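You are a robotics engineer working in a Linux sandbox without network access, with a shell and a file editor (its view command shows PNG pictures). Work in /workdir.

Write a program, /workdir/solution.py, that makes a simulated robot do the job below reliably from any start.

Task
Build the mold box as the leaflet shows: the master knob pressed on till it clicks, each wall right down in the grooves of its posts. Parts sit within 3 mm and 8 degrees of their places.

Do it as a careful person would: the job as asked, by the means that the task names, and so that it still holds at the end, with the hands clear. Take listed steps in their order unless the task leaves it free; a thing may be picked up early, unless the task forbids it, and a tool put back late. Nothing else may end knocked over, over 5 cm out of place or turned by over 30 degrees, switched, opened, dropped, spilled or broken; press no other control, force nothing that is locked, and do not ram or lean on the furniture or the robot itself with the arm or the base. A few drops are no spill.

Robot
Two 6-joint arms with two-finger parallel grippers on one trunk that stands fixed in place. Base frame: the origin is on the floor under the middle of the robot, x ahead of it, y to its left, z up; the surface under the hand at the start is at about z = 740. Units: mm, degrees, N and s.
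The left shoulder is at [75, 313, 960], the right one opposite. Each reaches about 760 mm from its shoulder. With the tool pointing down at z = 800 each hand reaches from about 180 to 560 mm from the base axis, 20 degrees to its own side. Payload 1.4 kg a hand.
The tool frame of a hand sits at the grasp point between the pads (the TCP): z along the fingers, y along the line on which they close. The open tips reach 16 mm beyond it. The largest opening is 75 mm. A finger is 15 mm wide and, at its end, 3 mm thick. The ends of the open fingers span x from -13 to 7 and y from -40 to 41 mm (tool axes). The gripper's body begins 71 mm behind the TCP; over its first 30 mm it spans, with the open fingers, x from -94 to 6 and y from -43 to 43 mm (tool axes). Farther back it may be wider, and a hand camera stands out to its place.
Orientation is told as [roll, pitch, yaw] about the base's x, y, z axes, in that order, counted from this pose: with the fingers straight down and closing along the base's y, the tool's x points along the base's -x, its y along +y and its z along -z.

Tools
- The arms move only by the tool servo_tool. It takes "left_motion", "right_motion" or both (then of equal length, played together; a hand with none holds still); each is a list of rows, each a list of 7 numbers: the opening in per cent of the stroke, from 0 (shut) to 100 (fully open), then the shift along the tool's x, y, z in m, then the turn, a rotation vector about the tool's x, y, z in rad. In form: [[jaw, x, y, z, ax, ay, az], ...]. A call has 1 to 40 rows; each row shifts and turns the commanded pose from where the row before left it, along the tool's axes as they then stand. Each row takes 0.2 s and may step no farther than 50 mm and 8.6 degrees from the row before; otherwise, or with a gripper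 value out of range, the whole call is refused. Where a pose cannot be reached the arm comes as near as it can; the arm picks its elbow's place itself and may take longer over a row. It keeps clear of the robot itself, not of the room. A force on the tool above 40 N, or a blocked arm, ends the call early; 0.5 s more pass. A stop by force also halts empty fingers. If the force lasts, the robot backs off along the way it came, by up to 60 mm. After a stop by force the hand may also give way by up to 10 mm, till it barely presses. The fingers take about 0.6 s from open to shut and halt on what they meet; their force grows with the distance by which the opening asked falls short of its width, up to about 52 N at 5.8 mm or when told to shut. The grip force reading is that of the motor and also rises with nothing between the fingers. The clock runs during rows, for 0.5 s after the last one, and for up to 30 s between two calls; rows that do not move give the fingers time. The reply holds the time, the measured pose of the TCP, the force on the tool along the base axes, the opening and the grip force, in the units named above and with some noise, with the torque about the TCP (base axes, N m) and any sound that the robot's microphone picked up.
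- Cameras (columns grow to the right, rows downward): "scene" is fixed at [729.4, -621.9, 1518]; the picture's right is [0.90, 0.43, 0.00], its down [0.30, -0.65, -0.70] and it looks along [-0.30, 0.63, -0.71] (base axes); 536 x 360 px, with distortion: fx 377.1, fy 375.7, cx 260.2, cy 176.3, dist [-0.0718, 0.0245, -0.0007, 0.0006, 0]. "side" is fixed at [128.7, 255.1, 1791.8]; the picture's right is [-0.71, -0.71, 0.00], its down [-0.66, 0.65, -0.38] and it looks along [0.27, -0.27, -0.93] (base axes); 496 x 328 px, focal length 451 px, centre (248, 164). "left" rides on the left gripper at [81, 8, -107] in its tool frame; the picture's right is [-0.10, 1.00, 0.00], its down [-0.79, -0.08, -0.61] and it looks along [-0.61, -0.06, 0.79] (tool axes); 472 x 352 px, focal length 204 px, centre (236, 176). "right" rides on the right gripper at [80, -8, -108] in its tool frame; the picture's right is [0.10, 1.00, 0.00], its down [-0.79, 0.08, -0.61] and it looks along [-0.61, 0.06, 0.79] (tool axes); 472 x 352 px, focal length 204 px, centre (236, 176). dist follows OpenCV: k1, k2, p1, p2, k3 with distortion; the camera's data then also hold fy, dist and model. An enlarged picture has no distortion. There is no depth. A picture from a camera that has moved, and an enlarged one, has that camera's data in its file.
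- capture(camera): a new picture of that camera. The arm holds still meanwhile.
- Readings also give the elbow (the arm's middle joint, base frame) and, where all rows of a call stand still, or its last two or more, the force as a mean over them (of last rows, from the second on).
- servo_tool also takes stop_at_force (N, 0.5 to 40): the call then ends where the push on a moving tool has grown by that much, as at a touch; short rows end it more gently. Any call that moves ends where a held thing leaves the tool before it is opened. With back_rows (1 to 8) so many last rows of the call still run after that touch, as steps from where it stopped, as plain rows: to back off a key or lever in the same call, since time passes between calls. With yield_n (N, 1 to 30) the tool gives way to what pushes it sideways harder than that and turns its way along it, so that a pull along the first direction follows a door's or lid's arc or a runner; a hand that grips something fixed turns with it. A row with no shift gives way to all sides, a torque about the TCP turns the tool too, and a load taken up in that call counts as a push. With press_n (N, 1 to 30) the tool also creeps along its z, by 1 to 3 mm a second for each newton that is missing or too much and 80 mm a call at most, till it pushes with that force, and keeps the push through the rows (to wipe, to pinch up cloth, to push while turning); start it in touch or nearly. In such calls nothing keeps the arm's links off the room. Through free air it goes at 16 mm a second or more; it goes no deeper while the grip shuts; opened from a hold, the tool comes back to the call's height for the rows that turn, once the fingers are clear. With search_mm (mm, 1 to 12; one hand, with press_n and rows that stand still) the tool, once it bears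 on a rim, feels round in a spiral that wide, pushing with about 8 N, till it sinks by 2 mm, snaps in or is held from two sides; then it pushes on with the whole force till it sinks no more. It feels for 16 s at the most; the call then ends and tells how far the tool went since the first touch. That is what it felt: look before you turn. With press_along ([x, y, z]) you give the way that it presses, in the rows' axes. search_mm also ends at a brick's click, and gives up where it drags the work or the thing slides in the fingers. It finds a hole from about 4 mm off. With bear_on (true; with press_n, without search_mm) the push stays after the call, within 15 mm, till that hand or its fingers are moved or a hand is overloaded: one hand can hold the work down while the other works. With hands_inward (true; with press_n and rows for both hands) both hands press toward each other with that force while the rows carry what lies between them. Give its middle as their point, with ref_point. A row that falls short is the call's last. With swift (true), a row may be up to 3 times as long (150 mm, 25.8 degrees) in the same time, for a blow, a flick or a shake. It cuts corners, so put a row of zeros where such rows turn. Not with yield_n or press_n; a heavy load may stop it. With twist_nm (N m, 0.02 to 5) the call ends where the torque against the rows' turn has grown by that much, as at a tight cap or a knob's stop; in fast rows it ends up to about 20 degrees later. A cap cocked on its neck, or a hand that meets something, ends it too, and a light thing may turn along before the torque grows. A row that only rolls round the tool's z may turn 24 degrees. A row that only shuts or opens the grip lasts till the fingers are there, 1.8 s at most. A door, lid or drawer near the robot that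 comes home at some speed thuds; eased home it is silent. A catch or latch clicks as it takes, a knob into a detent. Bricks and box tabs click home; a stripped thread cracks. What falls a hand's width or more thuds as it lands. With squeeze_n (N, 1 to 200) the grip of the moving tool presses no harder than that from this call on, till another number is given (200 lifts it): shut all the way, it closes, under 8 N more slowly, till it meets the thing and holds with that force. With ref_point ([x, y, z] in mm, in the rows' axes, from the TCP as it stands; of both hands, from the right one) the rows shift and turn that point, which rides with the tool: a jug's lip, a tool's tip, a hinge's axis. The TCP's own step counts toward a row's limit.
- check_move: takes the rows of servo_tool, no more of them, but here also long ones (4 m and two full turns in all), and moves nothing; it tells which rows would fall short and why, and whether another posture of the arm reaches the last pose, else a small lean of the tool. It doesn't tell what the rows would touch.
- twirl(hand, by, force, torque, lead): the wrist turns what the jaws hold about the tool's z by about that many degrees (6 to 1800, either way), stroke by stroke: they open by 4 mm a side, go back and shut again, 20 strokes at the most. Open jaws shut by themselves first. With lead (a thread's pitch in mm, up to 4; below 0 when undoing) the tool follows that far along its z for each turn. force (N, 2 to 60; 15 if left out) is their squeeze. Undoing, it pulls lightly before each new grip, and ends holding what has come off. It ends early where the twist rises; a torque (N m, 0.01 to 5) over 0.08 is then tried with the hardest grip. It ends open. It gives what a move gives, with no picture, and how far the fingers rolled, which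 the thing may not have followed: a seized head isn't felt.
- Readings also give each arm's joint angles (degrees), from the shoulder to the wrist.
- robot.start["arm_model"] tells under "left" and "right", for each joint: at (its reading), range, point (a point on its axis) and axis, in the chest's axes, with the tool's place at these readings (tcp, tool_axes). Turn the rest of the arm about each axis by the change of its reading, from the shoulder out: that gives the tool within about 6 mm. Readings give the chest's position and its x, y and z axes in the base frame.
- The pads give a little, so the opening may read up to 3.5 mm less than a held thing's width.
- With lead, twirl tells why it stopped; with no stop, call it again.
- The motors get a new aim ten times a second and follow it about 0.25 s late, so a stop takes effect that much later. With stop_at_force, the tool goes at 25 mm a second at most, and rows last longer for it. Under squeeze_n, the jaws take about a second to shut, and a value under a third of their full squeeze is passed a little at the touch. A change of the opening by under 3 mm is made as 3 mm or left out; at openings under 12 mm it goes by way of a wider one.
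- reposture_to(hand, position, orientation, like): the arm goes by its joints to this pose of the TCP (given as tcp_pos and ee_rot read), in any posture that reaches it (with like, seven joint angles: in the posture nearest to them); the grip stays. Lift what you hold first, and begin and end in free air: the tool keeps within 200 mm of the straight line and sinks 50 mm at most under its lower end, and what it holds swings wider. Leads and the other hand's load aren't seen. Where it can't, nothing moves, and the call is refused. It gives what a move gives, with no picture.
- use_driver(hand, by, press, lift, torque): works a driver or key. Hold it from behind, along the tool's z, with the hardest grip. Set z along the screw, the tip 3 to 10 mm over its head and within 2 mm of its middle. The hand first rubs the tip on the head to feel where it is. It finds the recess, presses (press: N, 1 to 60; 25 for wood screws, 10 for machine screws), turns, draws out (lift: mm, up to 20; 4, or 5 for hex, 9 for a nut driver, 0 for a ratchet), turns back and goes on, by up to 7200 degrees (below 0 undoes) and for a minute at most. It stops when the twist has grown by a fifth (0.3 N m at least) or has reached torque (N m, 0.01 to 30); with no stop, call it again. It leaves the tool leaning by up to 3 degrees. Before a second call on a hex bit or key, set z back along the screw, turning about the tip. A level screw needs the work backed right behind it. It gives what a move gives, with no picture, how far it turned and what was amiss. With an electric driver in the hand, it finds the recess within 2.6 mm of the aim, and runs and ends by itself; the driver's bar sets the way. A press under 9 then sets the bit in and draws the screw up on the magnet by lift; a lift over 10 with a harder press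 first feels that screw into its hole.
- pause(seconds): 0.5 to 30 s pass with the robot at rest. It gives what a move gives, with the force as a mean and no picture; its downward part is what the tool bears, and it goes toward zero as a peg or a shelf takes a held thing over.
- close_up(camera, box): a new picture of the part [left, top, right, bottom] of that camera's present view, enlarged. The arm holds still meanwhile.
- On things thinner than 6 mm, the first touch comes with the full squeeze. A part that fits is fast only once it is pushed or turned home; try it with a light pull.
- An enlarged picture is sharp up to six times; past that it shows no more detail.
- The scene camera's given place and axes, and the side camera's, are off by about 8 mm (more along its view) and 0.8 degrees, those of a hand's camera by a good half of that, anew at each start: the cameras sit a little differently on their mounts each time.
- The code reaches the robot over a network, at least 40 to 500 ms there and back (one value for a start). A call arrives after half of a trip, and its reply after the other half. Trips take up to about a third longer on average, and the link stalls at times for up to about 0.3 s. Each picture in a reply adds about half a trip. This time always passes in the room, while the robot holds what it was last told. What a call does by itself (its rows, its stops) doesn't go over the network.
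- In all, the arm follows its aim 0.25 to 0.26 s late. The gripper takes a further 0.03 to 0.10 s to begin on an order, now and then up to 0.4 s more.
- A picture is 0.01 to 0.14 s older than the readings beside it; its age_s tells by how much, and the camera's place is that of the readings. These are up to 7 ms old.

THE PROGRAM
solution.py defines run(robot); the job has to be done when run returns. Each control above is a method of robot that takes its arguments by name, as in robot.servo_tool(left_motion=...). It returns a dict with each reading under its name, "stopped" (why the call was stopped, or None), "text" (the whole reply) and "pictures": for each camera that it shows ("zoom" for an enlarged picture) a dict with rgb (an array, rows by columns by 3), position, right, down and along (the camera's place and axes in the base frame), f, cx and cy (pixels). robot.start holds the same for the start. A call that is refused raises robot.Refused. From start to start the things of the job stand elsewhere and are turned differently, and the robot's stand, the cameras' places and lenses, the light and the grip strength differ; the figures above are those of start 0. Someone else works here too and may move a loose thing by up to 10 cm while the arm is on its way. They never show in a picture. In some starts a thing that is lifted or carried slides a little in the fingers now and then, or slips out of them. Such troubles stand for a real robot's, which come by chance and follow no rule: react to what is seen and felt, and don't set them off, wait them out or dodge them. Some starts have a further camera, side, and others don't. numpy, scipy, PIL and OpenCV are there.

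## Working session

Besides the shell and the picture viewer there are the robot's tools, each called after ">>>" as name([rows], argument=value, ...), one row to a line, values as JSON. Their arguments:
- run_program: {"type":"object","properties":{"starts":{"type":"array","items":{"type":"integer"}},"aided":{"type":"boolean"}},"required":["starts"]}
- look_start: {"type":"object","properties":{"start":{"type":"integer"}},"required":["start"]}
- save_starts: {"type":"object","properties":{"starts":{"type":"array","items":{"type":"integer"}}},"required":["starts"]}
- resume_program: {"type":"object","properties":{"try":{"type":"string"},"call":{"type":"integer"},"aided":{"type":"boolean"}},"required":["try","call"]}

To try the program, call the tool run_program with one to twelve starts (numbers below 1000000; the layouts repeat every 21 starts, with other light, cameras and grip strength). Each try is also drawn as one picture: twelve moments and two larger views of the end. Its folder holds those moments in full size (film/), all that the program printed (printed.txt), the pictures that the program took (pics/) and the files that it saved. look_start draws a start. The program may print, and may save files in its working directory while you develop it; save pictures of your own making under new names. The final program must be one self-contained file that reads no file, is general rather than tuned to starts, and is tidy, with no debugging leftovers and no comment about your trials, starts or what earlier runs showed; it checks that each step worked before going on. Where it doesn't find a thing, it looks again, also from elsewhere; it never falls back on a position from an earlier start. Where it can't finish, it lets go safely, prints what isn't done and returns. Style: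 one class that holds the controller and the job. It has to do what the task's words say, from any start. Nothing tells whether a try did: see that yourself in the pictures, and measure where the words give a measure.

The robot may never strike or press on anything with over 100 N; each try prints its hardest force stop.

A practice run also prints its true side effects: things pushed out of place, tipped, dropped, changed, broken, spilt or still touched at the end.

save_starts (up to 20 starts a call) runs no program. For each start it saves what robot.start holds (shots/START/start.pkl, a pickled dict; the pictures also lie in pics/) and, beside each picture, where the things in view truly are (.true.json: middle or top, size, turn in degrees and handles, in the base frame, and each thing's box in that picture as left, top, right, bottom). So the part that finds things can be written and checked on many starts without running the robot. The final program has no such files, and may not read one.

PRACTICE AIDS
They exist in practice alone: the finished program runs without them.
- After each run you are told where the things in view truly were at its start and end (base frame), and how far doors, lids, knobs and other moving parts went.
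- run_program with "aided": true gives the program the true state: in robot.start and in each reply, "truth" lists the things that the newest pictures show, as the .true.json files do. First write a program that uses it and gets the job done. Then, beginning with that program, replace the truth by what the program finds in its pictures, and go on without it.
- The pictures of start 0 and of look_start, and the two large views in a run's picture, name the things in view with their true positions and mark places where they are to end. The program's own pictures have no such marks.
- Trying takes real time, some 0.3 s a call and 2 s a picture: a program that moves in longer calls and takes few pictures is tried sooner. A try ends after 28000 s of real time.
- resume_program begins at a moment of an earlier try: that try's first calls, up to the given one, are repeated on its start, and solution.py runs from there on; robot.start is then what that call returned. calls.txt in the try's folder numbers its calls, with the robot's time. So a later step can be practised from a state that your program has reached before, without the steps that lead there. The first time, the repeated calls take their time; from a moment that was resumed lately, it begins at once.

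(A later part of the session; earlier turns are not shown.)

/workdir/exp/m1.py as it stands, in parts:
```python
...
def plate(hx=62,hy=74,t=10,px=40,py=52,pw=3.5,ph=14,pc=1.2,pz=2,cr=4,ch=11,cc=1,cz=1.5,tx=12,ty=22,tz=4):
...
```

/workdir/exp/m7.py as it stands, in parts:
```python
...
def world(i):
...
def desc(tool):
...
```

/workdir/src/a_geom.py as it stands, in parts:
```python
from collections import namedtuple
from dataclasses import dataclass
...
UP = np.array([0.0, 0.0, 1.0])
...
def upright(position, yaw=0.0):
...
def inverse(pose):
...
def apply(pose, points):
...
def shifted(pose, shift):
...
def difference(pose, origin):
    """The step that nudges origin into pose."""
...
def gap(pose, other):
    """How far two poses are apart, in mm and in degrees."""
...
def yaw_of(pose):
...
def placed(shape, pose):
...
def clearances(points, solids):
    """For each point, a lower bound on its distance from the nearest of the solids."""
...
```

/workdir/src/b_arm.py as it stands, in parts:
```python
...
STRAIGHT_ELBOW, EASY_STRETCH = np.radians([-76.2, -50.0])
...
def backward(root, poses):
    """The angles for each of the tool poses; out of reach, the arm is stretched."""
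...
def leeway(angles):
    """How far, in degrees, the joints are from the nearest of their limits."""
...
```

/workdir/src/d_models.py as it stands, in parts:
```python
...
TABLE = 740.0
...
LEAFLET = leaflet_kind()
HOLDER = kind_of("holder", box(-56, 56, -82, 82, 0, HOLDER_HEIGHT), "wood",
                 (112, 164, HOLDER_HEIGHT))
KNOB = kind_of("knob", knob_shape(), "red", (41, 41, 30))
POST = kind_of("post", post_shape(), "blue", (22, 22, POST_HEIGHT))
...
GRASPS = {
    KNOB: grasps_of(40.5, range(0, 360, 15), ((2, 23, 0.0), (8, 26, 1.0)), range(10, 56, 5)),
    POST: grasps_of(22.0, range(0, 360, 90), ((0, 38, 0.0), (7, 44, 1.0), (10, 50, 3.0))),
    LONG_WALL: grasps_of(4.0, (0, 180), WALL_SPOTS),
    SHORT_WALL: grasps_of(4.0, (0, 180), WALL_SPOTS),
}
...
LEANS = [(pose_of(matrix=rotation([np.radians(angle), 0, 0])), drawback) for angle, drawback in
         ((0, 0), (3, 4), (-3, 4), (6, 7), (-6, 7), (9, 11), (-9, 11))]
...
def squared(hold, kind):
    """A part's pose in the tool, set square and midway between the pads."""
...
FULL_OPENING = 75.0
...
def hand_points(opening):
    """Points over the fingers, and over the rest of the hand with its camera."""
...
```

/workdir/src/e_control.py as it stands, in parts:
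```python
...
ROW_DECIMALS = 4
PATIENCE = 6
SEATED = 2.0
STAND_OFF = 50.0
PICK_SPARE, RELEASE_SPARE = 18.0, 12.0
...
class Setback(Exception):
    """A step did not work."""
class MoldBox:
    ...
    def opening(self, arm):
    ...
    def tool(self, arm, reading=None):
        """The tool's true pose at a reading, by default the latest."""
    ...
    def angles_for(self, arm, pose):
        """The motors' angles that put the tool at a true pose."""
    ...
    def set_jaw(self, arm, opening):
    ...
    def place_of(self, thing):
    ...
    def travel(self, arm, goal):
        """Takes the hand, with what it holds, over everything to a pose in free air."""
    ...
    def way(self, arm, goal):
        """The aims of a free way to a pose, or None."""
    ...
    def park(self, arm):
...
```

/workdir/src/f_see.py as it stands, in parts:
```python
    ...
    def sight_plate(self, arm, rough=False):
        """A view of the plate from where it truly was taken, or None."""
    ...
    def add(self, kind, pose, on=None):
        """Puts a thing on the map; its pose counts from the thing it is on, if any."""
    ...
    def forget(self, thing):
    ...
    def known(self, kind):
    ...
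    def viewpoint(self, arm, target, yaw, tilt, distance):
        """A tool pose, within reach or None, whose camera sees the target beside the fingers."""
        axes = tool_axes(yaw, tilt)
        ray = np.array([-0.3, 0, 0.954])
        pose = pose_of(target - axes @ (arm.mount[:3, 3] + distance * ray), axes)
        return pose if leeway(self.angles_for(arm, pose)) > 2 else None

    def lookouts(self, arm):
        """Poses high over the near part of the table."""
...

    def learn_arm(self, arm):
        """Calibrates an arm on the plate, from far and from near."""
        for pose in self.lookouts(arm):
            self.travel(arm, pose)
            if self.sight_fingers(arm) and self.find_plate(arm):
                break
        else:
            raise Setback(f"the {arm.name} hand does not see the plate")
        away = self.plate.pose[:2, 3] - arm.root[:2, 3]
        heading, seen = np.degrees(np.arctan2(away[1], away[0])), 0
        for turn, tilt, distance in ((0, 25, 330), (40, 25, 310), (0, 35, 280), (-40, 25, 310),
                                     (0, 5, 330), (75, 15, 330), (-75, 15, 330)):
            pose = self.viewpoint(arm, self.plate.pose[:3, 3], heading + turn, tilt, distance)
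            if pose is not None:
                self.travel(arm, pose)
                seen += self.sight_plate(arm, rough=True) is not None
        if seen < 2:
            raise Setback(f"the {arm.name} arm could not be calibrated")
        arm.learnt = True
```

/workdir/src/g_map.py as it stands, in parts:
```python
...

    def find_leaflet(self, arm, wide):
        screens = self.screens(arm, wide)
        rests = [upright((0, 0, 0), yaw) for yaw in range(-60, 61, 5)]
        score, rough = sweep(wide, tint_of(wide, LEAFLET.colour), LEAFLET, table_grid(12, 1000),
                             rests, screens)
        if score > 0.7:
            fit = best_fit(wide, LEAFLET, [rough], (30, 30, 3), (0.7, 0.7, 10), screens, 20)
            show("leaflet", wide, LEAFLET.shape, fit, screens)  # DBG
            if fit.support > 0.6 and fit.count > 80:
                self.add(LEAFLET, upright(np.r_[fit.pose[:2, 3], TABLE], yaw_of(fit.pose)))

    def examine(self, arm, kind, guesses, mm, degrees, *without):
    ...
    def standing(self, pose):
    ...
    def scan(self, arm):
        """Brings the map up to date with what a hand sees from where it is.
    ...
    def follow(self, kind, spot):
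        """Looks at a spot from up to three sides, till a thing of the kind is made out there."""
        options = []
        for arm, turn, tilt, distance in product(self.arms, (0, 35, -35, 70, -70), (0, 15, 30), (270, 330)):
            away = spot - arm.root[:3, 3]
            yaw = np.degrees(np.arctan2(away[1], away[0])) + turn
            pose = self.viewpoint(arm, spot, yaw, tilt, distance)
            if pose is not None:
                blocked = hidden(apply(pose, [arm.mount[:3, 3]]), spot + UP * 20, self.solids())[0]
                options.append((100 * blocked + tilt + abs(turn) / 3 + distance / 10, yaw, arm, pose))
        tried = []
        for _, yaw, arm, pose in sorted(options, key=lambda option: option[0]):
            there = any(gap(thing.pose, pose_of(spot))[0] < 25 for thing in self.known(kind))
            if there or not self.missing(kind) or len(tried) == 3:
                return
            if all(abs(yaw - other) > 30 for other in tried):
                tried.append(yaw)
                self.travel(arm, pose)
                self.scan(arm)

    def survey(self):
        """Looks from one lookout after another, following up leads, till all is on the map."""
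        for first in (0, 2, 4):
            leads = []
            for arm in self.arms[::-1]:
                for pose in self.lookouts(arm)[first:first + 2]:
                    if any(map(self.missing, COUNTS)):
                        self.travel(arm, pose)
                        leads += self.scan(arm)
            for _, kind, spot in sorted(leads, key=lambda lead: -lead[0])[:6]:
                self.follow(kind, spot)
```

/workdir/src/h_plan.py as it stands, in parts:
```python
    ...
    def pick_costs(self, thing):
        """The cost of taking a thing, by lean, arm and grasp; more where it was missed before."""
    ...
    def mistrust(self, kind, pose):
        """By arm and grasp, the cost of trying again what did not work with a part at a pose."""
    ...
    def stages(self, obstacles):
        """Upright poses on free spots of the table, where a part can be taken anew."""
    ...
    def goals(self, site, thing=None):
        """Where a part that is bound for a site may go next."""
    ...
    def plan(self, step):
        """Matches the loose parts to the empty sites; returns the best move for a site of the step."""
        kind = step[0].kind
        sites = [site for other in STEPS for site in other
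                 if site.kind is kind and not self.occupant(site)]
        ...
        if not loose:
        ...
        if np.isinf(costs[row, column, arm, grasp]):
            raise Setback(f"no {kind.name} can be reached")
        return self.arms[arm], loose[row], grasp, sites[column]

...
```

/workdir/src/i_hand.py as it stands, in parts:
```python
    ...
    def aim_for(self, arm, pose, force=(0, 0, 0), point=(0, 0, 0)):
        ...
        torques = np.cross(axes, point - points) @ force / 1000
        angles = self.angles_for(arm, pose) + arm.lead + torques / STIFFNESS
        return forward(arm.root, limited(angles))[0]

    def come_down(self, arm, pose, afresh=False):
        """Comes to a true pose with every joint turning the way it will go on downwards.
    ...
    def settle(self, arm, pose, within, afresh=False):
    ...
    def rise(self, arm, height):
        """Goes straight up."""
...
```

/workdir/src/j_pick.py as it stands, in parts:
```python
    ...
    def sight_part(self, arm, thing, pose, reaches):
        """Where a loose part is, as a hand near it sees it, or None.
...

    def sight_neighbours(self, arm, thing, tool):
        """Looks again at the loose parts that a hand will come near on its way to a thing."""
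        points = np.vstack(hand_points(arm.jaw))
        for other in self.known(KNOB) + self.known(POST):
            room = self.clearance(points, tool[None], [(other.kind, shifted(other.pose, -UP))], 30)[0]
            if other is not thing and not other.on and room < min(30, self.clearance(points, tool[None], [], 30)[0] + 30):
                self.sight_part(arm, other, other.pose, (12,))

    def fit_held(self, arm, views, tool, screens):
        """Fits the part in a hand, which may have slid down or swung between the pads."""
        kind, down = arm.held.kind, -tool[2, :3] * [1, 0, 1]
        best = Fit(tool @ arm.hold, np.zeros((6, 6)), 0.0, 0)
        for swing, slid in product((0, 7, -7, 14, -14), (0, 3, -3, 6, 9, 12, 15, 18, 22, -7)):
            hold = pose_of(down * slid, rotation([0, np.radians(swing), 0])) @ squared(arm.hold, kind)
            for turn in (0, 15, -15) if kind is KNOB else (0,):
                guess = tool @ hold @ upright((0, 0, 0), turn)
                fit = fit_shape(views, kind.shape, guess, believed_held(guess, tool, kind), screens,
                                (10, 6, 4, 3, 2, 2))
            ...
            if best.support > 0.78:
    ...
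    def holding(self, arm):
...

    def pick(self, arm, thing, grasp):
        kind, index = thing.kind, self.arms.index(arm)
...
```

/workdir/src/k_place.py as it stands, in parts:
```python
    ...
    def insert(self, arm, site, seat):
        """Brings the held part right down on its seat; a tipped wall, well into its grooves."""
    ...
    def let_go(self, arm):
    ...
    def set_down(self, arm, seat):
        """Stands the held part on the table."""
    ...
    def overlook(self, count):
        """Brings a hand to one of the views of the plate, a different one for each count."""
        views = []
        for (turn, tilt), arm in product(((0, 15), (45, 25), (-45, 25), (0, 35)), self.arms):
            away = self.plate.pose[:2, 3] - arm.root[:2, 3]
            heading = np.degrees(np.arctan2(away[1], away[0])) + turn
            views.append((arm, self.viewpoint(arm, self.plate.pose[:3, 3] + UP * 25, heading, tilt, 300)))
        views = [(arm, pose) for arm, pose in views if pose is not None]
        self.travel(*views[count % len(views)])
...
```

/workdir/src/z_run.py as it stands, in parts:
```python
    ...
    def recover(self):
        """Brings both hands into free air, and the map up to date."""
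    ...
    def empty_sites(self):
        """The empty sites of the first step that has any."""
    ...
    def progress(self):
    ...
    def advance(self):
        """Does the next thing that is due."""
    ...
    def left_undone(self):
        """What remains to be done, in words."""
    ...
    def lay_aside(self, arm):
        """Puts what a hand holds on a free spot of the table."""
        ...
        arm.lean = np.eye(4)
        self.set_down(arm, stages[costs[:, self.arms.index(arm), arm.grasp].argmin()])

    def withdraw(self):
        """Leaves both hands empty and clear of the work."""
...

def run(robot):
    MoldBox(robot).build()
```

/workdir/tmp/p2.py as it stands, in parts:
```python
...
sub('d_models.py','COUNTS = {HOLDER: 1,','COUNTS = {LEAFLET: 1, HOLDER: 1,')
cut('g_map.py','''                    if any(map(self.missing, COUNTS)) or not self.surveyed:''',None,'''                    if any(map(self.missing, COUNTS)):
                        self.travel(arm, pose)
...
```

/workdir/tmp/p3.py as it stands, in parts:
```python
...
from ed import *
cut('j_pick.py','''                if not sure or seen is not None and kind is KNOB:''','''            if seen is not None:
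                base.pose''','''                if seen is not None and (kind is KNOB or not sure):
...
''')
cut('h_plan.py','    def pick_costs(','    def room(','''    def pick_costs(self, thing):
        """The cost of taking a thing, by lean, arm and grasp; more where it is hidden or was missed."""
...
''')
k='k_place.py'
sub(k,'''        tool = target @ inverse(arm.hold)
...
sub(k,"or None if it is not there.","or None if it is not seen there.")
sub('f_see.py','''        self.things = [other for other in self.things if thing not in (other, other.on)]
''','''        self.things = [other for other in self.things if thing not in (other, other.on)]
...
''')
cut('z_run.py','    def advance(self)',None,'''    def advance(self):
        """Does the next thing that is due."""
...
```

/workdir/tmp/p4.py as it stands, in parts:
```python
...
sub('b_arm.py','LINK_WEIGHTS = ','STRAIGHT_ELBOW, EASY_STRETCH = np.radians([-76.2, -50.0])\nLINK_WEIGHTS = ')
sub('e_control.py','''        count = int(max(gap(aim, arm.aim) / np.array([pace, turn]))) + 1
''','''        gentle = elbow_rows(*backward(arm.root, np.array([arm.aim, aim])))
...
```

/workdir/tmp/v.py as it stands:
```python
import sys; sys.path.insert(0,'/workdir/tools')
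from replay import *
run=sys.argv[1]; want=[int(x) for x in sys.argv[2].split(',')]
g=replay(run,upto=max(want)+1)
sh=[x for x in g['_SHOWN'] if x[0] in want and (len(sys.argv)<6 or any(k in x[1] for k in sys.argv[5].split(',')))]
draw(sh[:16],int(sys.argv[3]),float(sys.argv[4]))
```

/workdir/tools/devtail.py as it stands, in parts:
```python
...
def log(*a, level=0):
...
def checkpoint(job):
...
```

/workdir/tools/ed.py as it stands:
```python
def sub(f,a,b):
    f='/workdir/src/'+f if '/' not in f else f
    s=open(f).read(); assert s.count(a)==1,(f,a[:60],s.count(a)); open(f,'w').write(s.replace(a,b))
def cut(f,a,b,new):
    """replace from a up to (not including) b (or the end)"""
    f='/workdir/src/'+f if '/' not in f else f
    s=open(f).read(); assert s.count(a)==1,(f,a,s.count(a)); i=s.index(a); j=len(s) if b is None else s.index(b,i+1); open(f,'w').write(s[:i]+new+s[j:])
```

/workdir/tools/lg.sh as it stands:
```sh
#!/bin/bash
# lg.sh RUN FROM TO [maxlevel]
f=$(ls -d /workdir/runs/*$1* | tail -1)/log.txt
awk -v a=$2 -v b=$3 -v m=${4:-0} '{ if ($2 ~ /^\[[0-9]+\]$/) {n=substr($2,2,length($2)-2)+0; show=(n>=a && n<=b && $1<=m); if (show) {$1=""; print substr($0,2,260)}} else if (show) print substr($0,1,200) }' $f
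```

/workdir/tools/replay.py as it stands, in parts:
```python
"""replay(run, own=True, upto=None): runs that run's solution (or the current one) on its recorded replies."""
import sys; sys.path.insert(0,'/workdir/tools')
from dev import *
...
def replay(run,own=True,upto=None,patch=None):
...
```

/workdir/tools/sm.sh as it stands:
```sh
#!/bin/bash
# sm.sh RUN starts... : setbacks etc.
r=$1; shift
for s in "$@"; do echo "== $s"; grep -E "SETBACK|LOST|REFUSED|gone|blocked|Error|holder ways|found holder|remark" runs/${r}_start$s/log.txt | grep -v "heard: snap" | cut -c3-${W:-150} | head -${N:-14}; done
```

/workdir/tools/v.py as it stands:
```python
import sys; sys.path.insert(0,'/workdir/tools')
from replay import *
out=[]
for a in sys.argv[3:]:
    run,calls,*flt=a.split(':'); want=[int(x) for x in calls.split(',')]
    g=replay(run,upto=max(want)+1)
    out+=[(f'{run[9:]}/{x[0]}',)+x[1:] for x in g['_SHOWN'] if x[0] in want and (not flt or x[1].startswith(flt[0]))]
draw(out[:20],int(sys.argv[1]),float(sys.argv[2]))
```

```bash
cd /workdir && python3 - <<'E'
import sys; sys.path.insert(0,'tools')
from ed import *
cut('j_pick.py','    def sight_neighbours(','    def fit_held(','''    def sight_neighbours(self, arm, thing, tool):
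        """Looks again at the loose parts that a hand at a pose would come near."""
        points = apply(tool, np.vstack(hand_points(arm.jaw)))
        for other in self.known(KNOB) + self.known(POST):
            room = clearances(points, placed(other.kind.shape, other.pose).solids).min()
            if other is not thing and not other.on and room < 30:
                self.sight_part(arm, other, other.pose, (12,))

    def find_again(self, arm, thing, pose, reaches):
        pose = self.sight_part(arm, thing, pose, reaches)
        if pose is None:
            self.forget(thing.on or thing)
            self.scan(arm)
            raise Setback(f"the {thing.kind.name} is not where it was")
        return pose

''')
cut('j_pick.py','    def pick(self',None,'''    def feasible(self, arm, thing, grasp, lean):
        """Whether a grasp still serves to take a thing and to put it down."""
        index = self.arms.index(arm)
        onward = min(goal.costs[index, grasp] for goal in self.goals(arm.site, thing))
        return np.isfinite(self.pick_costs(thing)[lean, index, grasp] + onward)

    def pick(self, arm, thing, grasp):
        kind, index = thing.kind, self.arms.index(arm)
        lean = self.pick_costs(thing)[:, index, grasp].argmin()
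        hand = LEANS[lean][0] @ GRASPS[kind].poses[grasp]
        arm.jaw = min(GRASPS[kind].widths[grasp] + PICK_SPARE, FULL_OPENING)
        expected = self.place_of(thing)
        self.misses.append((index, expected @ hand))
        self.travel(arm, shifted(expected @ hand, UP * STAND_OFF))
        pose = self.find_again(arm, thing, expected, (10, 30))
        self.sight_neighbours(arm, thing, pose @ hand)
        self.scan(arm)
        if (thing not in self.things or max(gap(pose, expected) / np.array([20, 12])) > 1
                or not self.feasible(arm, thing, grasp, lean)):
            self.misses.pop()
            raise Setback(f"the {kind.name} cannot be taken as planned")
        self.come_down(arm, shifted(pose @ hand, UP * 30), afresh=True)
        self.settle(arm, pose @ hand, 1.5)
        expected, pose = pose, self.find_again(arm, thing, pose, (3, 10))
        if max(gap(pose, expected) / np.array([8, 12])) > 1 or not self.feasible(arm, thing, grasp, lean):
            raise Setback(f"the {kind.name} has been moved")
        if max(gap(self.tool(arm), pose @ hand)) > 2.0:
            self.settle(arm, pose @ hand, 1.5)
        self.set_jaw(arm, 0)
        log("grip", self.opening(arm), self.reply[arm.name + "_grasp_force"], difference(self.tool(arm), pose @ hand)[:3])  # DBG
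        arm.held, arm.hold, arm.grasp = thing, squared(inverse(self.tool(arm)) @ pose, kind), grasp
        if not self.holding(arm):
            raise Setback(f"the {kind.name} was missed")
        self.misses.pop()
        self.rise(arm, STAND_OFF)
''')
# calibration views
cut('f_see.py','        away = self.plate.pose[:2, 3] - arm.root[:2, 3]\n        heading, seen','        if seen < 2:','''        seen = 0
        for pose in self.calibration_views(arm):
            if self.way(arm, pose):
                self.travel(arm, pose)
                seen += self.sight_plate(arm, rough=True) is not None
''')
sub('f_see.py','''    def learn_arm(self, arm):''','''    def heading(self, arm, spot):
        away = spot - arm.root[:3, 3]
        return np.degrees(np.arctan2(away[1], away[0]))

    def calibration_views(self, arm, count=7):
        """Views of the plate in postures as unlike each other as can be."""
        spot = self.plate.pose[:3, 3]
        poses = [self.viewpoint(arm, spot, self.heading(arm, spot) + turn, tilt, distance)
                 for turn, tilt, distance in product(range(-75, 76, 25), (5, 20, 35), (290, 340, 400))]
        poses = [self.tool(arm)] + [pose for pose in poses
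                                    if pose is not None and pose[2, 3] > TABLE + 120]
        angles = backward(arm.root, np.array(poses))
        unlike = np.linalg.norm(angles[:, None] - angles, axis=2)
        chosen = [0]
        for _ in range(count):
            chosen.append(unlike[chosen].min(axis=0).argmax())
        return [poses[index] for index in sorted(set(chosen) - {0})]

    def learn_arm(self, arm):''')
sub('g_map.py','''            away = spot - arm.root[:3, 3]
            yaw = np.degrees(np.arctan2(away[1], away[0])) + turn
''','''            yaw = self.heading(arm, spot) + turn
''')
sub('k_place.py','''        views = []
        for (turn, tilt), arm in product(((0, 15), (45, 25), (-45, 25), (0, 35)), self.arms):
            away = self.plate.pose[:2, 3] - arm.root[:2, 3]
            heading = np.degrees(np.arctan2(away[1], away[0])) + turn
            views.append((arm, self.viewpoint(arm, self.plate.pose[:3, 3] + UP * 25, heading, tilt, 300)))
''','''        spot = self.plate.pose[:3, 3] + UP * 25
        views = [(arm, self.viewpoint(arm, spot, self.heading(arm, spot) + turn, tilt, 300))
                 for (turn, tilt), arm in product(((0, 15), (45, 25), (-45, 25), (0, 35)), self.arms)]
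''')
sub('f_see.py','''        return pose if leeway(self.angles_for(arm, pose)) > 2 else None
''','''        angles = self.angles_for(arm, pose)
        return pose if leeway(angles) > 2 and angles[2] > EASY_STRETCH else None
''')
E
cat > tmp/q3.py <<'E'
exec(open('/workdir/exp/m7.py').read().split("if __name__")[0])
for i in (0,6,13,18):
    job=world(i)
    job.things=job.things[:2]
    for arm in job.arms:
        arm.aim=job.lookouts(arm)[0]; job.tool=lambda a,r=None:a.aim
        print(i,arm.name,[(desc(p),*map(int,p[:3,3])) for p in job.calibration_views(arm)])
E
python3 tmp/q3.py
```

```text
2009 lines
0 right [('-13/35', 336, 98, 952), ('12/20', 425, 36, 947), ('12/35', 333, 16, 952), ('37/35', 434, -6, 885), ('62/20', 483, -3, 907), ('62/35', 425, -114, 952), ('87/35', 503, -139, 952)]
0 left [('-79/20', 487, 176, 995), ('-79/35', 475, 234, 953), ('-54/20', 476, 97, 908), ('-54/35', 401, 198, 953), ('-29/35', 391, 111, 917), ('-4/35', 330, 54, 953), ('21/35', 345, -25, 953)]
6 right [('16/35', 419, 85, 885), ('16/35', 335, 60, 952), ('41/35', 437, 44, 885), ('41/35', 372, -13, 952), ('66/35', 471, 15, 885), ('66/35', 436, -64, 952), ('91/35', 514, -36, 915)]
6 left [('-98/35', 525, 207, 886), ('-73/20', 493, 163, 907), ('-48/35', 387, 239, 953), ('-23/35', 423, 137, 886), ('2/35', 332, 90, 953), ('27/35', 356, 12, 953), ('52/35', 464, 20, 886)]
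13 right [('-53/35', 464, -25, 886), ('-28/20', 466, -75, 907), ('-3/35', 331, -95, 953), ('22/35', 422, -143, 886), ('47/35', 385, -245, 953), ('72/20', 493, -170, 907), ('97/35', 525, -214, 886)]
13 left [('-92/35', 516, 31, 915), ('-67/35', 471, -20, 884), ('-67/35', 437, 59, 951), ('-42/35', 437, -49, 884), ('-42/35', 372, 8, 951), ('-17/35', 418, -90, 884), ('-17/35', 335, -64, 951)]
18 right [('10/35', 462, 43, 885), ('10/35', 376, 28, 952), ('35/35', 475, 0, 885), ('35/35', 404, -49, 952), ('60/35', 506, -31, 885), ('60/35', 462, -107, 952), ('85/35', 544, -88, 915)]
18 left [('-76/35', 512, 234, 953), ('-51/20', 519, 97, 908), ('-51/35', 470, 157, 916), ('-26/35', 392, 129, 953), ('-1/20', 501, 46, 908), ('-1/35', 376, 48, 953), ('24/35', 395, -30, 953)]
```

```bash
cd /workdir && python3 - <<'E'
import sys; sys.path.insert(0,'tools')
from ed import *
sub('f_see.py','''angles[2] > EASY_STRETCH else None''','''angles[2] > EASY_STRETCH - 0.14 else None''')
sub('e_control.py','PATIENCE = 6\n','PATIENCE, SETBACK_WEAR = 40, 3\n')
cut('z_run.py','    def withdraw(self):','def run(robot)','''    def withdraw(self, arm):
        """Leaves a hand empty and clear of the work."""
        for attempt in range(4):
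            try:
                self.recover()
                if arm.held and attempt < 3:
                    self.lay_aside(arm)
                elif arm.held:
                    self.let_go(arm)
                return self.park(arm)
            except Setback as setback:
                print(f"While withdrawing, {setback}.")

    def build(self):
        wear, setback = Counter(), None
        while (self.left_undone() or not self.inspected) and wear[self.progress()] < PATIENCE:
            wear[self.progress()] += SETBACK_WEAR if setback else 1
            try:
                if setback:
                    self.recover()
                checkpoint(self)  # DBG
                self.advance()
                setback = None
            except Setback as error:
                setback = str(error)
                log("SETBACK", setback)  # DBG
        print("wear", [wear[n] for n in range(10)])  # DBG
        for arm in self.arms:
            self.withdraw(arm)
        if self.left_undone():
            print(f"Not done: {'; '.join(self.left_undone())}. Last setback: {setback}.")
        else:
            print("The mold box is built.")


''')
sub('a_geom.py','from collections import namedtuple','from collections import Counter, namedtuple')
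sub('z_run.py','''        self.set_down(arm, stages[costs[:, self.arms.index(arm), arm.grasp].argmin()])
''','''        costs += [self.mistrust(arm.held.kind, stage) for stage in stages]
        stage = stages[costs[:, self.arms.index(arm), arm.grasp].argmin()]
        self.misses.append((self.arms.index(arm), stage @ GRASPS[arm.held.kind].poses[arm.grasp]))
        self.set_down(arm, stage)
''')
E
python3 tools/build.py
```

```text
2015 lines
```

>>> run_program(starts=[100,97,103,102,104,105,106,107,108,109])

```text
start 100: the program ran to its end; ended at 886 s after 473 calls; force stops 0; side effects: none; picture: runs/032_start100/film.png
truly, at the start (base frame, mm): corner post middle [392.0, 96.0, 765.0], turned 3.0 degrees; corner post middle [541.0, -134.0, 765.0], turned 33.0 degrees; corner post middle [423.0, -257.0, 765.0], turned 14.0 degrees; corner post middle [419.0, -334.0, 765.0], turned -139.0 degrees; long mold wall middle [389.0, 317.0, 769.0], turned -57.0 degrees; short mold wall middle [426.0, 341.0, 769.0], turned -57.0 degrees; long mold wall middle [463.0, 365.0, 769.0], turned -57.0 degrees; short mold wall middle [499.0, 389.0, 769.0], turned -57.0 degrees; master knob middle [657.0, -34.0, 755.0], turned 164.0 degrees; wall holder middle [444.0, 353.0, 748.0], turned -57.0 degrees
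truly, at the end (base frame, mm): corner post middle [479.0, 152.0, 777.0], turned -88.0 degrees; corner post middle [559.0, 48.0, 777.0], turned 88.0 degrees; corner post middle [559.0, 152.0, 777.0], turned 178.0 degrees; corner post middle [479.0, 48.0, 777.0], turned 3.0 degrees; long mold wall middle [479.0, 101.0, 777.0], turned -91.0 degrees; short mold wall middle [519.0, 153.0, 777.0], turned 0.0 degrees; long mold wall middle [559.0, 101.0, 777.0], turned -90.0 degrees; short mold wall middle [519.0, 49.0, 777.0], turned 0.0 degrees; master knob middle [519.0, 100.0, 767.0], turned -174.0 degrees; wall holder middle [444.0, 353.0, 748.0], turned -57.0 degrees
wear [4, 3, 5, 3, 3, 3, 3, 3, 3, 10]
The mold box is built.

start 97: the program ran to its end; ended at 813 s after 405 calls; force stops 0; side effects: none; picture: runs/032_start97/film.png
truly, at the start (base frame, mm): corner post middle [377.0, -230.0, 765.0], turned 110.0 degrees; corner post middle [627.0, -224.0, 765.0], turned 0.0 degrees; corner post middle [465.0, -398.0, 765.0], turned -92.0 degrees; corner post middle [583.0, -510.0, 765.0], turned 95.0 degrees; long mold wall middle [472.0, 114.0, 769.0], turned -92.0 degrees; short mold wall middle [516.0, 113.0, 769.0], turned -92.0 degrees; long mold wall middle [560.0, 111.0, 769.0], turned -92.0 degrees; short mold wall middle [604.0, 110.0, 769.0], turned -92.0 degrees; master knob middle [498.0, -280.0, 755.0], turned 166.0 degrees; wall holder middle [538.0, 112.0, 748.0], turned -92.0 degrees
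truly, at the end (base frame, mm): corner post middle [559.0, -48.0, 777.0], turned -180.0 degrees; corner post middle [479.0, -152.0, 777.0], turned 3.0 degrees; corner post middle [479.0, -48.0, 777.0], turned -90.0 degrees; corner post middle [559.0, -152.0, 777.0], turned 90.0 degrees; long mold wall middle [559.0, -99.0, 777.0], turned -90.0 degrees; short mold wall middle [518.0, -48.0, 777.0], turned 0.0 degrees; long mold wall middle [479.0, -99.0, 777.0], turned -90.0 degrees; short mold wall middle [519.0, -152.0, 777.0], turned 0.0 degrees; master knob middle [519.0, -100.0, 767.0], turned 152.0 degrees
wear [4, 3, 3, 3, 3, 3, 3, 3, 3, 10]
The mold box is built.

start 103: the program ran to its end; ended at 930 s after 477 calls; force stops 0; side effects: none; picture: runs/032_start103/film.png
truly, at the start (base frame, mm): corner post middle [395.0, 54.0, 765.0], turned -170.0 degrees; corner post middle [485.0, -167.0, 765.0], turned 148.0 degrees; corner post middle [703.0, -136.0, 765.0], turned -77.0 degrees; corner post middle [758.0, -109.0, 765.0], turned -160.0 degrees; long mold wall middle [381.0, 371.0, 769.0], turned -124.0 degrees; short mold wall middle [418.0, 346.0, 769.0], turned -124.0 degrees; long mold wall middle [454.0, 322.0, 769.0], turned -124.0 degrees; short mold wall middle [491.0, 298.0, 769.0], turned -124.0 degrees; master knob middle [531.0, -39.0, 755.0], turned -93.0 degrees; wall holder middle [436.0, 334.0, 748.0], turned -124.0 degrees
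truly, at the end (base frame, mm): corner post middle [559.0, 152.0, 777.0], turned 179.0 degrees; corner post middle [559.0, 48.0, 777.0], turned 90.0 degrees; corner post middle [479.0, 48.0, 777.0], turned 2.0 degrees; corner post middle [479.0, 152.0, 777.0], turned -88.0 degrees; long mold wall middle [559.0, 100.0, 777.0], turned 90.0 degrees; short mold wall middle [520.0, 152.0, 777.0], turned -180.0 degrees; long mold wall middle [479.0, 100.0, 777.0], turned 89.0 degrees; short mold wall middle [520.0, 49.0, 777.0], turned 180.0 degrees; master knob middle [519.0, 100.0, 767.0], turned -28.0 degrees; wall holder middle [434.0, 335.0, 748.0], turned -123.0 degrees
wear [4, 3, 3, 3, 8, 3, 3, 3, 3, 10]
The mold box is built.

start 102: the program ran to its end; ended at 853 s after 397 calls; force stops 0; side effects: none; picture: runs/032_start102/film.png
truly, at the start (base frame, mm): corner post middle [441.0, -9.0, 765.0], turned 151.0 degrees; corner post middle [501.0, -121.0, 765.0], turned -65.0 degrees; corner post middle [499.0, -231.0, 765.0], turned -167.0 degrees; corner post middle [673.0, -318.0, 765.0], turned -97.0 degrees; long mold wall middle [422.0, 231.0, 769.0], turned -95.0 degrees; short mold wall middle [466.0, 227.0, 769.0], turned -95.0 degrees; long mold wall middle [510.0, 224.0, 769.0], turned -95.0 degrees; short mold wall middle [554.0, 220.0, 769.0], turned -95.0 degrees; master knob middle [595.0, -104.0, 755.0], turned 72.0 degrees; wall holder middle [488.0, 225.0, 748.0], turned -95.0 degrees
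truly, at the end (base frame, mm): corner post middle [609.0, 102.0, 777.0], turned 178.0 degrees; corner post middle [529.0, -2.0, 777.0], turned 2.0 degrees; corner post middle [609.0, -2.0, 777.0], turned 87.0 degrees; corner post middle [529.0, 102.0, 777.0], turned -90.0 degrees; long mold wall middle [529.0, 50.0, 777.0], turned -90.0 degrees; short mold wall middle [569.0, -1.0, 777.0], turned 0.0 degrees; long mold wall middle [609.0, 51.0, 777.0], turned -90.0 degrees; short mold wall middle [569.0, 103.0, 777.0], turned 0.0 degrees; master knob middle [569.0, 50.0, 767.0], turned 153.0 degrees; wall holder middle [485.0, 226.0, 748.0], turned -95.0 degrees
wear [4, 3, 3, 3, 3, 3, 3, 3, 3, 10]
The mold box is built.

start 104: the program ran to its end; ended at 1026 s after 516 calls; force stops 0; side effects: none; picture: runs/032_start104/film.png
truly, at the start (base frame, mm): corner post middle [458.0, -146.0, 765.0], turned 20.0 degrees; corner post middle [595.0, -186.0, 765.0], turned -162.0 degrees; corner post middle [601.0, -293.0, 765.0], turned 150.0 degrees; corner post middle [544.0, -362.0, 765.0], turned 76.0 degrees; long mold wall middle [360.0, 275.0, 769.0], turned -109.0 degrees; short mold wall middle [401.0, 261.0, 769.0], turned -109.0 degrees; long mold wall middle [443.0, 247.0, 769.0], turned -109.0 degrees; short mold wall middle [485.0, 233.0, 769.0], turned -109.0 degrees; master knob middle [542.0, -82.0, 755.0], turned -97.0 degrees; wall holder middle [422.0, 254.0, 748.0], turned -109.0 degrees
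truly, at the end (base frame, mm): corner post middle [479.0, 102.0, 777.0], turned -90.0 degrees; corner post middle [559.0, 102.0, 777.0], turned 180.0 degrees; corner post middle [559.0, -2.0, 777.0], turned 88.0 degrees; corner post middle [479.0, -2.0, 777.0], turned 0.0 degrees; long mold wall middle [559.0, 51.0, 777.0], turned 90.0 degrees; short mold wall middle [520.0, 102.0, 777.0], turned 180.0 degrees; long mold wall middle [479.0, 50.0, 777.0], turned -90.0 degrees; short mold wall middle [519.0, -1.0, 777.0], turned -180.0 degrees; master knob middle [519.0, 50.0, 767.0], turned -118.0 degrees; wall holder middle [420.0, 255.0, 748.0], turned -108.0 degrees
wear [4, 3, 5, 3, 3, 3, 3, 3, 3, 10]
The mold box is built.

start 105: the program ran to its end; ended at 406 s after 222 calls; force stops 0; side effects: none; picture: runs/032_start105/film.png
truly, at the start (base frame, mm): corner post middle [370.0, -3.0, 765.0], turned 109.0 degrees; corner post middle [462.0, -73.0, 765.0], turned -79.0 degrees; corner post middle [415.0, -132.0, 765.0], turned 91.0 degrees; corner post middle [612.0, -291.0, 765.0], turned 82.0 degrees; long mold wall middle [367.0, 267.0, 769.0], turned -72.0 degrees; short mold wall middle [409.0, 280.0, 769.0], turned -72.0 degrees; long mold wall middle [451.0, 294.0, 769.0], turned -72.0 degrees; short mold wall middle [493.0, 307.0, 769.0], turned -72.0 degrees; master knob middle [618.0, -132.0, 755.0], turned 66.0 degrees; wall holder middle [430.0, 287.0, 748.0], turned -72.0 degrees
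truly, at the end (base frame, mm): corner post middle [479.0, -2.0, 777.0], turned 1.0 degrees; corner post middle [462.0, -73.0, 765.0], turned -79.0 degrees; corner post middle [559.0, 102.0, 777.0], turned -179.0 degrees; corner post middle [559.0, -2.0, 777.0], turned 90.0 degrees; long mold wall middle [367.0, 267.0, 769.0], turned -72.0 degrees; short mold wall middle [409.0, 280.0, 769.0], turned -72.0 degrees; long mold wall middle [451.0, 294.0, 769.0], turned -72.0 degrees; short mold wall middle [493.0, 307.0, 769.0], turned -72.0 degrees; master knob middle [519.0, 50.0, 767.0], turned 32.0 degrees; wall holder middle [430.0, 287.0, 748.0], turned -72.0 degrees
wear [4, 3, 3, 3, 41, 0, 0, 0, 0, 0]
Not done: a post is not in its place; a long wall is not in its place; a long wall is not in its place; a short wall is not in its place; a short wall is not in its place. Last setback: no post can be reached.

start 106: the program ran to its end; ended at 393 s after 220 calls; force stops 0; side effects: none; picture: runs/032_start106/film.png
truly, at the start (base frame, mm): corner post middle [405.0, -132.0, 765.0], turned 66.0 degrees; corner post middle [629.0, -159.0, 765.0], turned 16.0 degrees; corner post middle [466.0, -162.0, 765.0], turned 160.0 degrees; corner post middle [399.0, -267.0, 765.0], turned -5.0 degrees; long mold wall middle [364.0, 223.0, 769.0], turned -78.0 degrees; short mold wall middle [408.0, 232.0, 769.0], turned -78.0 degrees; long mold wall middle [451.0, 241.0, 769.0], turned -78.0 degrees; short mold wall middle [494.0, 250.0, 769.0], turned -78.0 degrees; master knob middle [588.0, -81.0, 755.0], turned -9.0 degrees; wall holder middle [429.0, 236.0, 748.0], turned -78.0 degrees
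truly, at the end (base frame, mm): corner post middle [559.0, 102.0, 777.0], turned -180.0 degrees; corner post middle [629.0, -159.0, 765.0], turned 16.0 degrees; corner post middle [559.0, -2.0, 777.0], turned 91.0 degrees; corner post middle [479.0, -2.0, 777.0], turned 0.0 degrees; long mold wall middle [364.0, 223.0, 769.0], turned -78.0 degrees; short mold wall middle [408.0, 232.0, 769.0], turned -78.0 degrees; long mold wall middle [451.0, 241.0, 769.0], turned -78.0 degrees; short mold wall middle [494.0, 250.0, 769.0], turned -78.0 degrees; master knob middle [519.0, 50.0, 767.0], turned 63.0 degrees; wall holder middle [429.0, 236.0, 748.0], turned -78.0 degrees
wear [4, 3, 3, 3, 41, 0, 0, 0, 0, 0]
Not done: a post is not in its place; a long wall is not in its place; a long wall is not in its place; a short wall is not in its place; a short wall is not in its place. Last setback: no post can be reached.

start 107: the program ran to its end; ended at 872 s after 403 calls; force stops 0; side effects: none; picture: runs/032_start107/film.png
truly, at the start (base frame, mm): corner post middle [393.0, -33.0, 765.0], turned 162.0 degrees; corner post middle [458.0, -127.0, 765.0], turned -143.0 degrees; corner post middle [511.0, -342.0, 765.0], turned 30.0 degrees; corner post middle [610.0, -270.0, 765.0], turned -127.0 degrees; long mold wall middle [374.0, 216.0, 769.0], turned -57.0 degrees; short mold wall middle [411.0, 239.0, 769.0], turned -57.0 degrees; long mold wall middle [448.0, 263.0, 769.0], turned -57.0 degrees; short mold wall middle [485.0, 287.0, 769.0], turned -57.0 degrees; master knob middle [620.0, -124.0, 755.0], turned -33.0 degrees; wall holder middle [429.0, 251.0, 748.0], turned -57.0 degrees
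truly, at the end (base frame, mm): corner post middle [559.0, 52.0, 777.0], turned 178.0 degrees; corner post middle [479.0, -52.0, 777.0], turned 3.0 degrees; corner post middle [559.0, -52.0, 777.0], turned 89.0 degrees; corner post middle [479.0, 52.0, 777.0], turned -90.0 degrees; long mold wall middle [559.0, 1.0, 777.0], turned -90.0 degrees; short mold wall middle [520.0, -51.0, 777.0], turned 0.0 degrees; long mold wall middle [479.0, 1.0, 777.0], turned -90.0 degrees; short mold wall middle [519.0, 52.0, 777.0], turned 0.0 degrees; master knob middle [519.0, 0.0, 767.0], turned -71.0 degrees; wall holder middle [428.0, 250.0, 748.0], turned -57.0 degrees
wear [4, 3, 3, 3, 3, 3, 3, 3, 3, 10]
The mold box is built.

start 108: the program ran to its end; ended at 868 s after 412 calls; force stops 0; side effects: none; picture: runs/032_start108/film.png
truly, at the start (base frame, mm): corner post middle [422.0, -189.0, 765.0], turned -74.0 degrees; corner post middle [639.0, -326.0, 765.0], turned 65.0 degrees; corner post middle [692.0, -248.0, 765.0], turned 51.0 degrees; corner post middle [469.0, -277.0, 765.0], turned -26.0 degrees; long mold wall middle [365.0, 149.0, 769.0], turned -91.0 degrees; short mold wall middle [409.0, 148.0, 769.0], turned -91.0 degrees; long mold wall middle [453.0, 148.0, 769.0], turned -91.0 degrees; short mold wall middle [497.0, 147.0, 769.0], turned -91.0 degrees; master knob middle [562.0, -213.0, 755.0], turned 121.0 degrees; wall holder middle [431.0, 148.0, 748.0], turned -91.0 degrees
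truly, at the end (base frame, mm): corner post middle [559.0, 2.0, 777.0], turned 179.0 degrees; corner post middle [559.0, -102.0, 777.0], turned 87.0 degrees; corner post middle [479.0, -102.0, 777.0], turned 1.0 degrees; corner post middle [479.0, 2.0, 777.0], turned -89.0 degrees; long mold wall middle [559.0, -50.0, 777.0], turned -90.0 degrees; short mold wall middle [519.0, -102.0, 777.0], turned -179.0 degrees; long mold wall middle [479.0, -50.0, 777.0], turned -90.0 degrees; short mold wall middle [520.0, 2.0, 777.0], turned 0.0 degrees; master knob middle [519.0, -50.0, 767.0], turned 108.0 degrees; wall holder middle [427.0, 148.0, 748.0], turned -91.0 degrees
wear [7, 3, 3, 3, 3, 3, 3, 3, 3, 10]
The mold box is built.

start 109: the program ran to its end; ended at 178 s after 94 calls; force stops 0; side effects: none; picture: runs/032_start109/film.png
truly, at the start (base frame, mm): corner post middle [503.0, -234.0, 765.0], turned 145.0 degrees; corner post middle [514.0, -182.0, 765.0], turned 119.0 degrees; corner post middle [404.0, -369.0, 765.0], turned -14.0 degrees; corner post middle [552.0, -335.0, 765.0], turned -27.0 degrees; long mold wall middle [438.0, 235.0, 769.0], turned -101.0 degrees; short mold wall middle [481.0, 226.0, 769.0], turned -101.0 degrees; long mold wall middle [524.0, 217.0, 769.0], turned -101.0 degrees; short mold wall middle [567.0, 209.0, 769.0], turned -101.0 degrees; master knob middle [679.0, -114.0, 755.0], turned -79.0 degrees; wall holder middle [502.0, 222.0, 748.0], turned -101.0 degrees
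truly, at the end (base frame, mm): corner post middle [503.0, -234.0, 765.0], turned 145.0 degrees; corner post middle [514.0, -182.0, 765.0], turned 119.0 degrees; corner post middle [404.0, -369.0, 765.0], turned -14.0 degrees; corner post middle [552.0, -335.0, 765.0], turned -27.0 degrees; long mold wall middle [438.0, 235.0, 769.0], turned -101.0 degrees; short mold wall middle [481.0, 226.0, 769.0], turned -101.0 degrees; long mold wall middle [524.0, 217.0, 769.0], turned -101.0 degrees; short mold wall middle [567.0, 209.0, 769.0], turned -101.0 degrees; master knob middle [679.0, -114.0, 755.0], turned -79.0 degrees; wall holder middle [502.0, 222.0, 748.0], turned -101.0 degrees
wear [42, 0, 0, 0, 0, 0, 0, 0, 0, 0]
Not done: a knob is not in its place; a post is not in its place; a post is not in its place; a post is not in its place; a post is not in its place; a long wall is not in its place; a long wall is not in its place; a short wall is not in its place; a short wall is not in its place. Last setback: no knob can be reached.
```

```bash
cd /workdir && N=5 tools/sm.sh 032 105 106 109 108 103; tools/lg.sh 032_start109 0 95 | grep -E "found|plan" | head -12; cat > tmp/q1.py <<'E'
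import sys; sys.path.insert(0,'/workdir/tools')
from replay import *
for r,n in (('032_start109',93),('032_start105',221)):
  g=replay(r,upto=n)
  job=g['job']
  globals().update({k:v for k,v in g.items() if not k.startswith('__')})
  for t in job.things: print(t.kind.name, job.place_of(t)[:3,3].round(), round(yaw_of(job.place_of(t))),end='; ')
  print()
  for a in job.arms: print(np.degrees(a.errors[:6]))
  site=job.empty_sites()[0]
  for t in job.known(site.kind):
    if t.on is None: print('pick',job.pick_costs(t).min(axis=(0,2)))
  print('goal',np.min([x.costs for x in job.goals(site)],axis=0).min(axis=1))
E
python3 tmp/q1.py 2>&1 | cut -c1-700
```

```text
== 105
[85] found holder [428.42 288.09 740.62] 107.28 0.87
[86] holder ways [(3, [0.29, 0.39, 0.36, 0.54]), (47, [0.78, 0.59, 0.64, 0.66])]
[219] SETBACK no post can be reached
[220] SETBACK no post can be reached
[220] SETBACK no post can be reached
== 106
[63] found holder [427.88 239.85 740.06] 101.89 0.85
[64] holder ways [(30, [0.3, 0.38, 0.35, 0.89]), (66, [0.99, 0.62, 0.6, 0.64])]
[163] blocked [-0.04 -0.01 14.03]
[217] SETBACK no post can be reached
[218] SETBACK no post can be reached
== 109
[72] found holder [494.17 226.36 740.81] 79.48 0.87
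[76] holder ways [(20, [0.47, 0.48, 0.59, 0.68]), (98, [0.88, 0.95, 0.85, 0.79])]
[93] SETBACK no knob can be reached
[93] SETBACK no knob can be reached
[93] SETBACK no knob can be reached
== 108
[53] found holder [433.26 153.98 739.24] 90.21 0.91
[54] holder ways [(21, [0.31, 0.37, 0.62, 0.67]), (88, [0.88, 0.97, 0.79, 0.7])]
[59] SETBACK the knob is not where it was
== 103
[60] gone knob [515.   -38.42 740.  ] 0.3740415
[84] found holder [416.53 334.56 740.51] 56.63 0.91
[86] holder ways [(23, [0.33, 0.35, 0.51, 0.84]), (64, [0.94, 0.71, 0.58, 0.6])]
[230] SETBACK the post is not where it was
[404] blocked [-3.03 -3.93 49.95]
[57] found knob [ 846.75 -179.71 740.57] 21.26 0.41
[58] found post [ 556.38 -335.76 735.72] -26.99 0.74
[59] found post [ 504.65 -231.59 737.03] 146.18 0.71
[60] found post [ 513.9 -177.15 739.68] 119.5 0.74
[72] found holder [494.17 226.36 740.81] 79.48 0.87
[93] found post [ 404.73 -367.56 738.86] -12.71 0.84
[93] plan knob inf right 0
[93] plan knob inf right 0
[93] plan knob inf right 0
[93] plan knob inf right 0
[93] plan knob inf right 0
[93] plan knob inf right 0
wear [42, 0, 0, 0, 0, 0, 0, 0, 0, 0]
replay ended at call 93 of 94
beam [ -0.  -0. 960.] 0; plate [515.   5. 752.] 1; knob [ 847. -180.  740.] 21; post [ 556. -336.  740.] -27; post [ 505. -232.  740.] 146; post [ 514. -177.  740.] 120; leaflet [838.   1. 740.] 4; holder [494. 226. 740.] -101; short wall [473. 230. 744.] -101; long wall [429. 238. 744.] -101; long wall [516. 222. 744.] -101; short wall [559. 214. 744.] -101; post [ 405. -368.  740.] -13; 
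[ 0.15 -0.33 -1.69  1.07  0.75  0.26]
[ 0.29 -0.73 -1.19  1.97  1.   -0.13]
pick [inf inf]
goal [0.38 0.37]
wear [4, 3, 3, 3, 41, 0, 0, 0, 0, 0]
replay ended at call 221 of 222
beam [ -0.  -0. 960.] 0; plate [518.  50. 752.] 0; knob [518.  50. 752.] -29; post [477.  -2. 752.] 0; post [558. 102. 752.] 180; post [557.  -2. 752.] 90; post [836.  88. 740.] 140; leaflet [778.  68. 740.] -4; holder [428. 288. 740.] -73; long wall [365. 268. 744.] -73; short wall [491. 308. 744.] -73; long wall [449. 295. 744.] -73; short wall [407. 282. 744.] -73; 
[-0.42 -0.8  -1.1   0.76  0.86  0.54]
[ 0.29 -0.71 -1.    0.93 -0.37 -0.13]
pick [inf inf]
goal [1.52 0.8 ]
```

```bash
cd /workdir && python3 - <<'E'
import sys; sys.path.insert(0,'tools')
from ed import *
sub('g_map.py','''                self.add(LEAFLET, upright(np.r_[fit.pose[:2, 3], TABLE], yaw_of(fit.pose)))
''','''                leaflet = self.add(LEAFLET, self.standing(fit.pose))
                for thing in self.known(HOLDER) + self.known(KNOB) + self.known(POST):
                    if (inverse(leaflet.pose) @ self.place_of(thing))[0, 3] > LEAFLET.low[0]:
                        self.forget(thing)
''')
sub('g_map.py','''    def find_leaflet(self, arm, wide):
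''','''    def find_leaflet(self, arm, wide):
        """Maps the leaflet, and strikes off what were only its pictures of the parts."""
''')
sub('g_map.py','self.lookouts(arm)[first:first + 2]:','self.lookouts(arm)[first:first + 2][::-1]:')
sub('h_plan.py','''            raise Setback(f"no {kind.name} can be reached")''','''            self.forget(loose[row].on or loose[row])
            raise Setback(f"no {kind.name} can be reached")''')
E
tools/lg.sh 032_start103 225 240 | cut -c1-150; tools/lg.sh 032_start103 388 412 | cut -c1-150;  tools/lg.sh 032_start106 155 164 | cut -c1-150; python3 tools/v.py 4 1 032_start103:226,227,228,229,230,403,404
```

```text
[230] SETBACK the post is not where it was
[231] checkpoint 231
[235] found post [ 745.84 -114.14 735.74] -161.44 0.72
[235] plan post 15.02 right 160
[238] part post 10 [-5.81 1.72 -0.44 0. 0. -0.02]
[390] both [ 0.03 -0.01 -0.03 0.01 -0.05 0.1 ] [0.11 0.04 0.18] 0.85 224 2
[390] over [ 0.54 1.16 54.23 -0.02 -0.23 -0.36]
[392] bear [ 0. 0. 46.] [0 0 0] [-2.61 -0.58 49.64] [1.0, 0.4, 2.7]
[393] bear [ 0. 0. 49.] [ 0. 0. -2.5] [-2.31 -0.2 49.34] [1.9, -0.5, 2.9]
[394] bear [ 0. 0.08 49. ] [ 0. 0. -2.5] [-2.64 -0.34 49.25] [1.9, -1.7, 4.0]
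[395] bear [ 0. -0.25 49. ] [ 0. 0. -2.5] [-2.09 0.28 48.89] [-1.3, -0.1, 3.4]
[396] bear [ 0. 0.3 49. ] [ 0. 0. -2.5] [-2.19 0.17 48.89] [-2.5, 0.5, 3.0]
[397] bear [ 0. -0.09 49. ] [ 0. -0. -2.5] [-1.72 -0.74 48.95] [-3.7, 1.9, 1.8]
[398] bear [ 0. -0.34 49. ] [ 0. 0. -2.5] [-2.09 -1.62 49.12] [-7.2, 1.9, 3.3]
[399] bear [ 0. 0.72 49. ] [ 0. 0. -2.5] [-2.25 0.36 49.44] [2.9, -1.5, 3.7]
[400] bear [ 0. -0.78 49. ] [ 0. -0. -2.5] [-2.27 -3.54 49.25] [2.7, -0.5, 4.2]
[401] bear [ 0. 0.34 49. ] [ 0. 0. -2.5] [-2.35 0.56 49.03] [-0.7, 0.0, 3.3]
[402] bear [ 0. 0.43 49. ] [ 0. -0. -2.5] [-2.08 -1.79 49.12] [-0.3, 0.7, 3.2]
[404] both [ 0.17 -0.01 -0.25 -0.04 -0.19 -0.15] [0.1 0. 0.03] 0.85 226 2
[404] over [-3.03 -3.93 49.95 -0.4 0.88 0.63]
[404] blocked [-3.03 -3.93 49.95]
[408] both [ 0.2 -0.02 -0.03 0.04 -0.12 -0.02] [0.08 0.04 0.01] 0.85 232 2
[408] over [-3.71 -3.57 71.39 -0.41 0.78 0.73]
[412] both [-0.21 0.01 0.16 -0.01 -0.01 0.07] [0.09 0.04 0.08] 0.86 226 2
[412] over [ 1.92 -0.57 54.77 0.02 -0.38 -0.14]
[158] both [ 0.06 -0.05 0.07 0.08 0.04 -0.05] [-0.11 0.33 -0.03] 0.96 285 2
[158] over [-1.7 0.36 19. 0.18 0.4 -0.04]
[160] bear [ 0. 0. 12.5] [0 0 0] [ 1.16 0.62 14.44] [-0.1, -0.3, 1.3]
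[161] bear [ 0. 0. 15.5] [-0. -0. -2.5] [ 0.58 1.18 12.57] [1.8, 1.0, 1.7]
[163] both [-0.12 0. -0.09 -0.05 -0.16 -0.2 ] [-0.11 0.28 -0.23] 0.97 284 2
[163] over [-0.04 -0.01 14.03 -0.13 0.15 0.49]
[163] blocked [-0.04 -0.01 14.03]
replay ended at call 405 of 477
```

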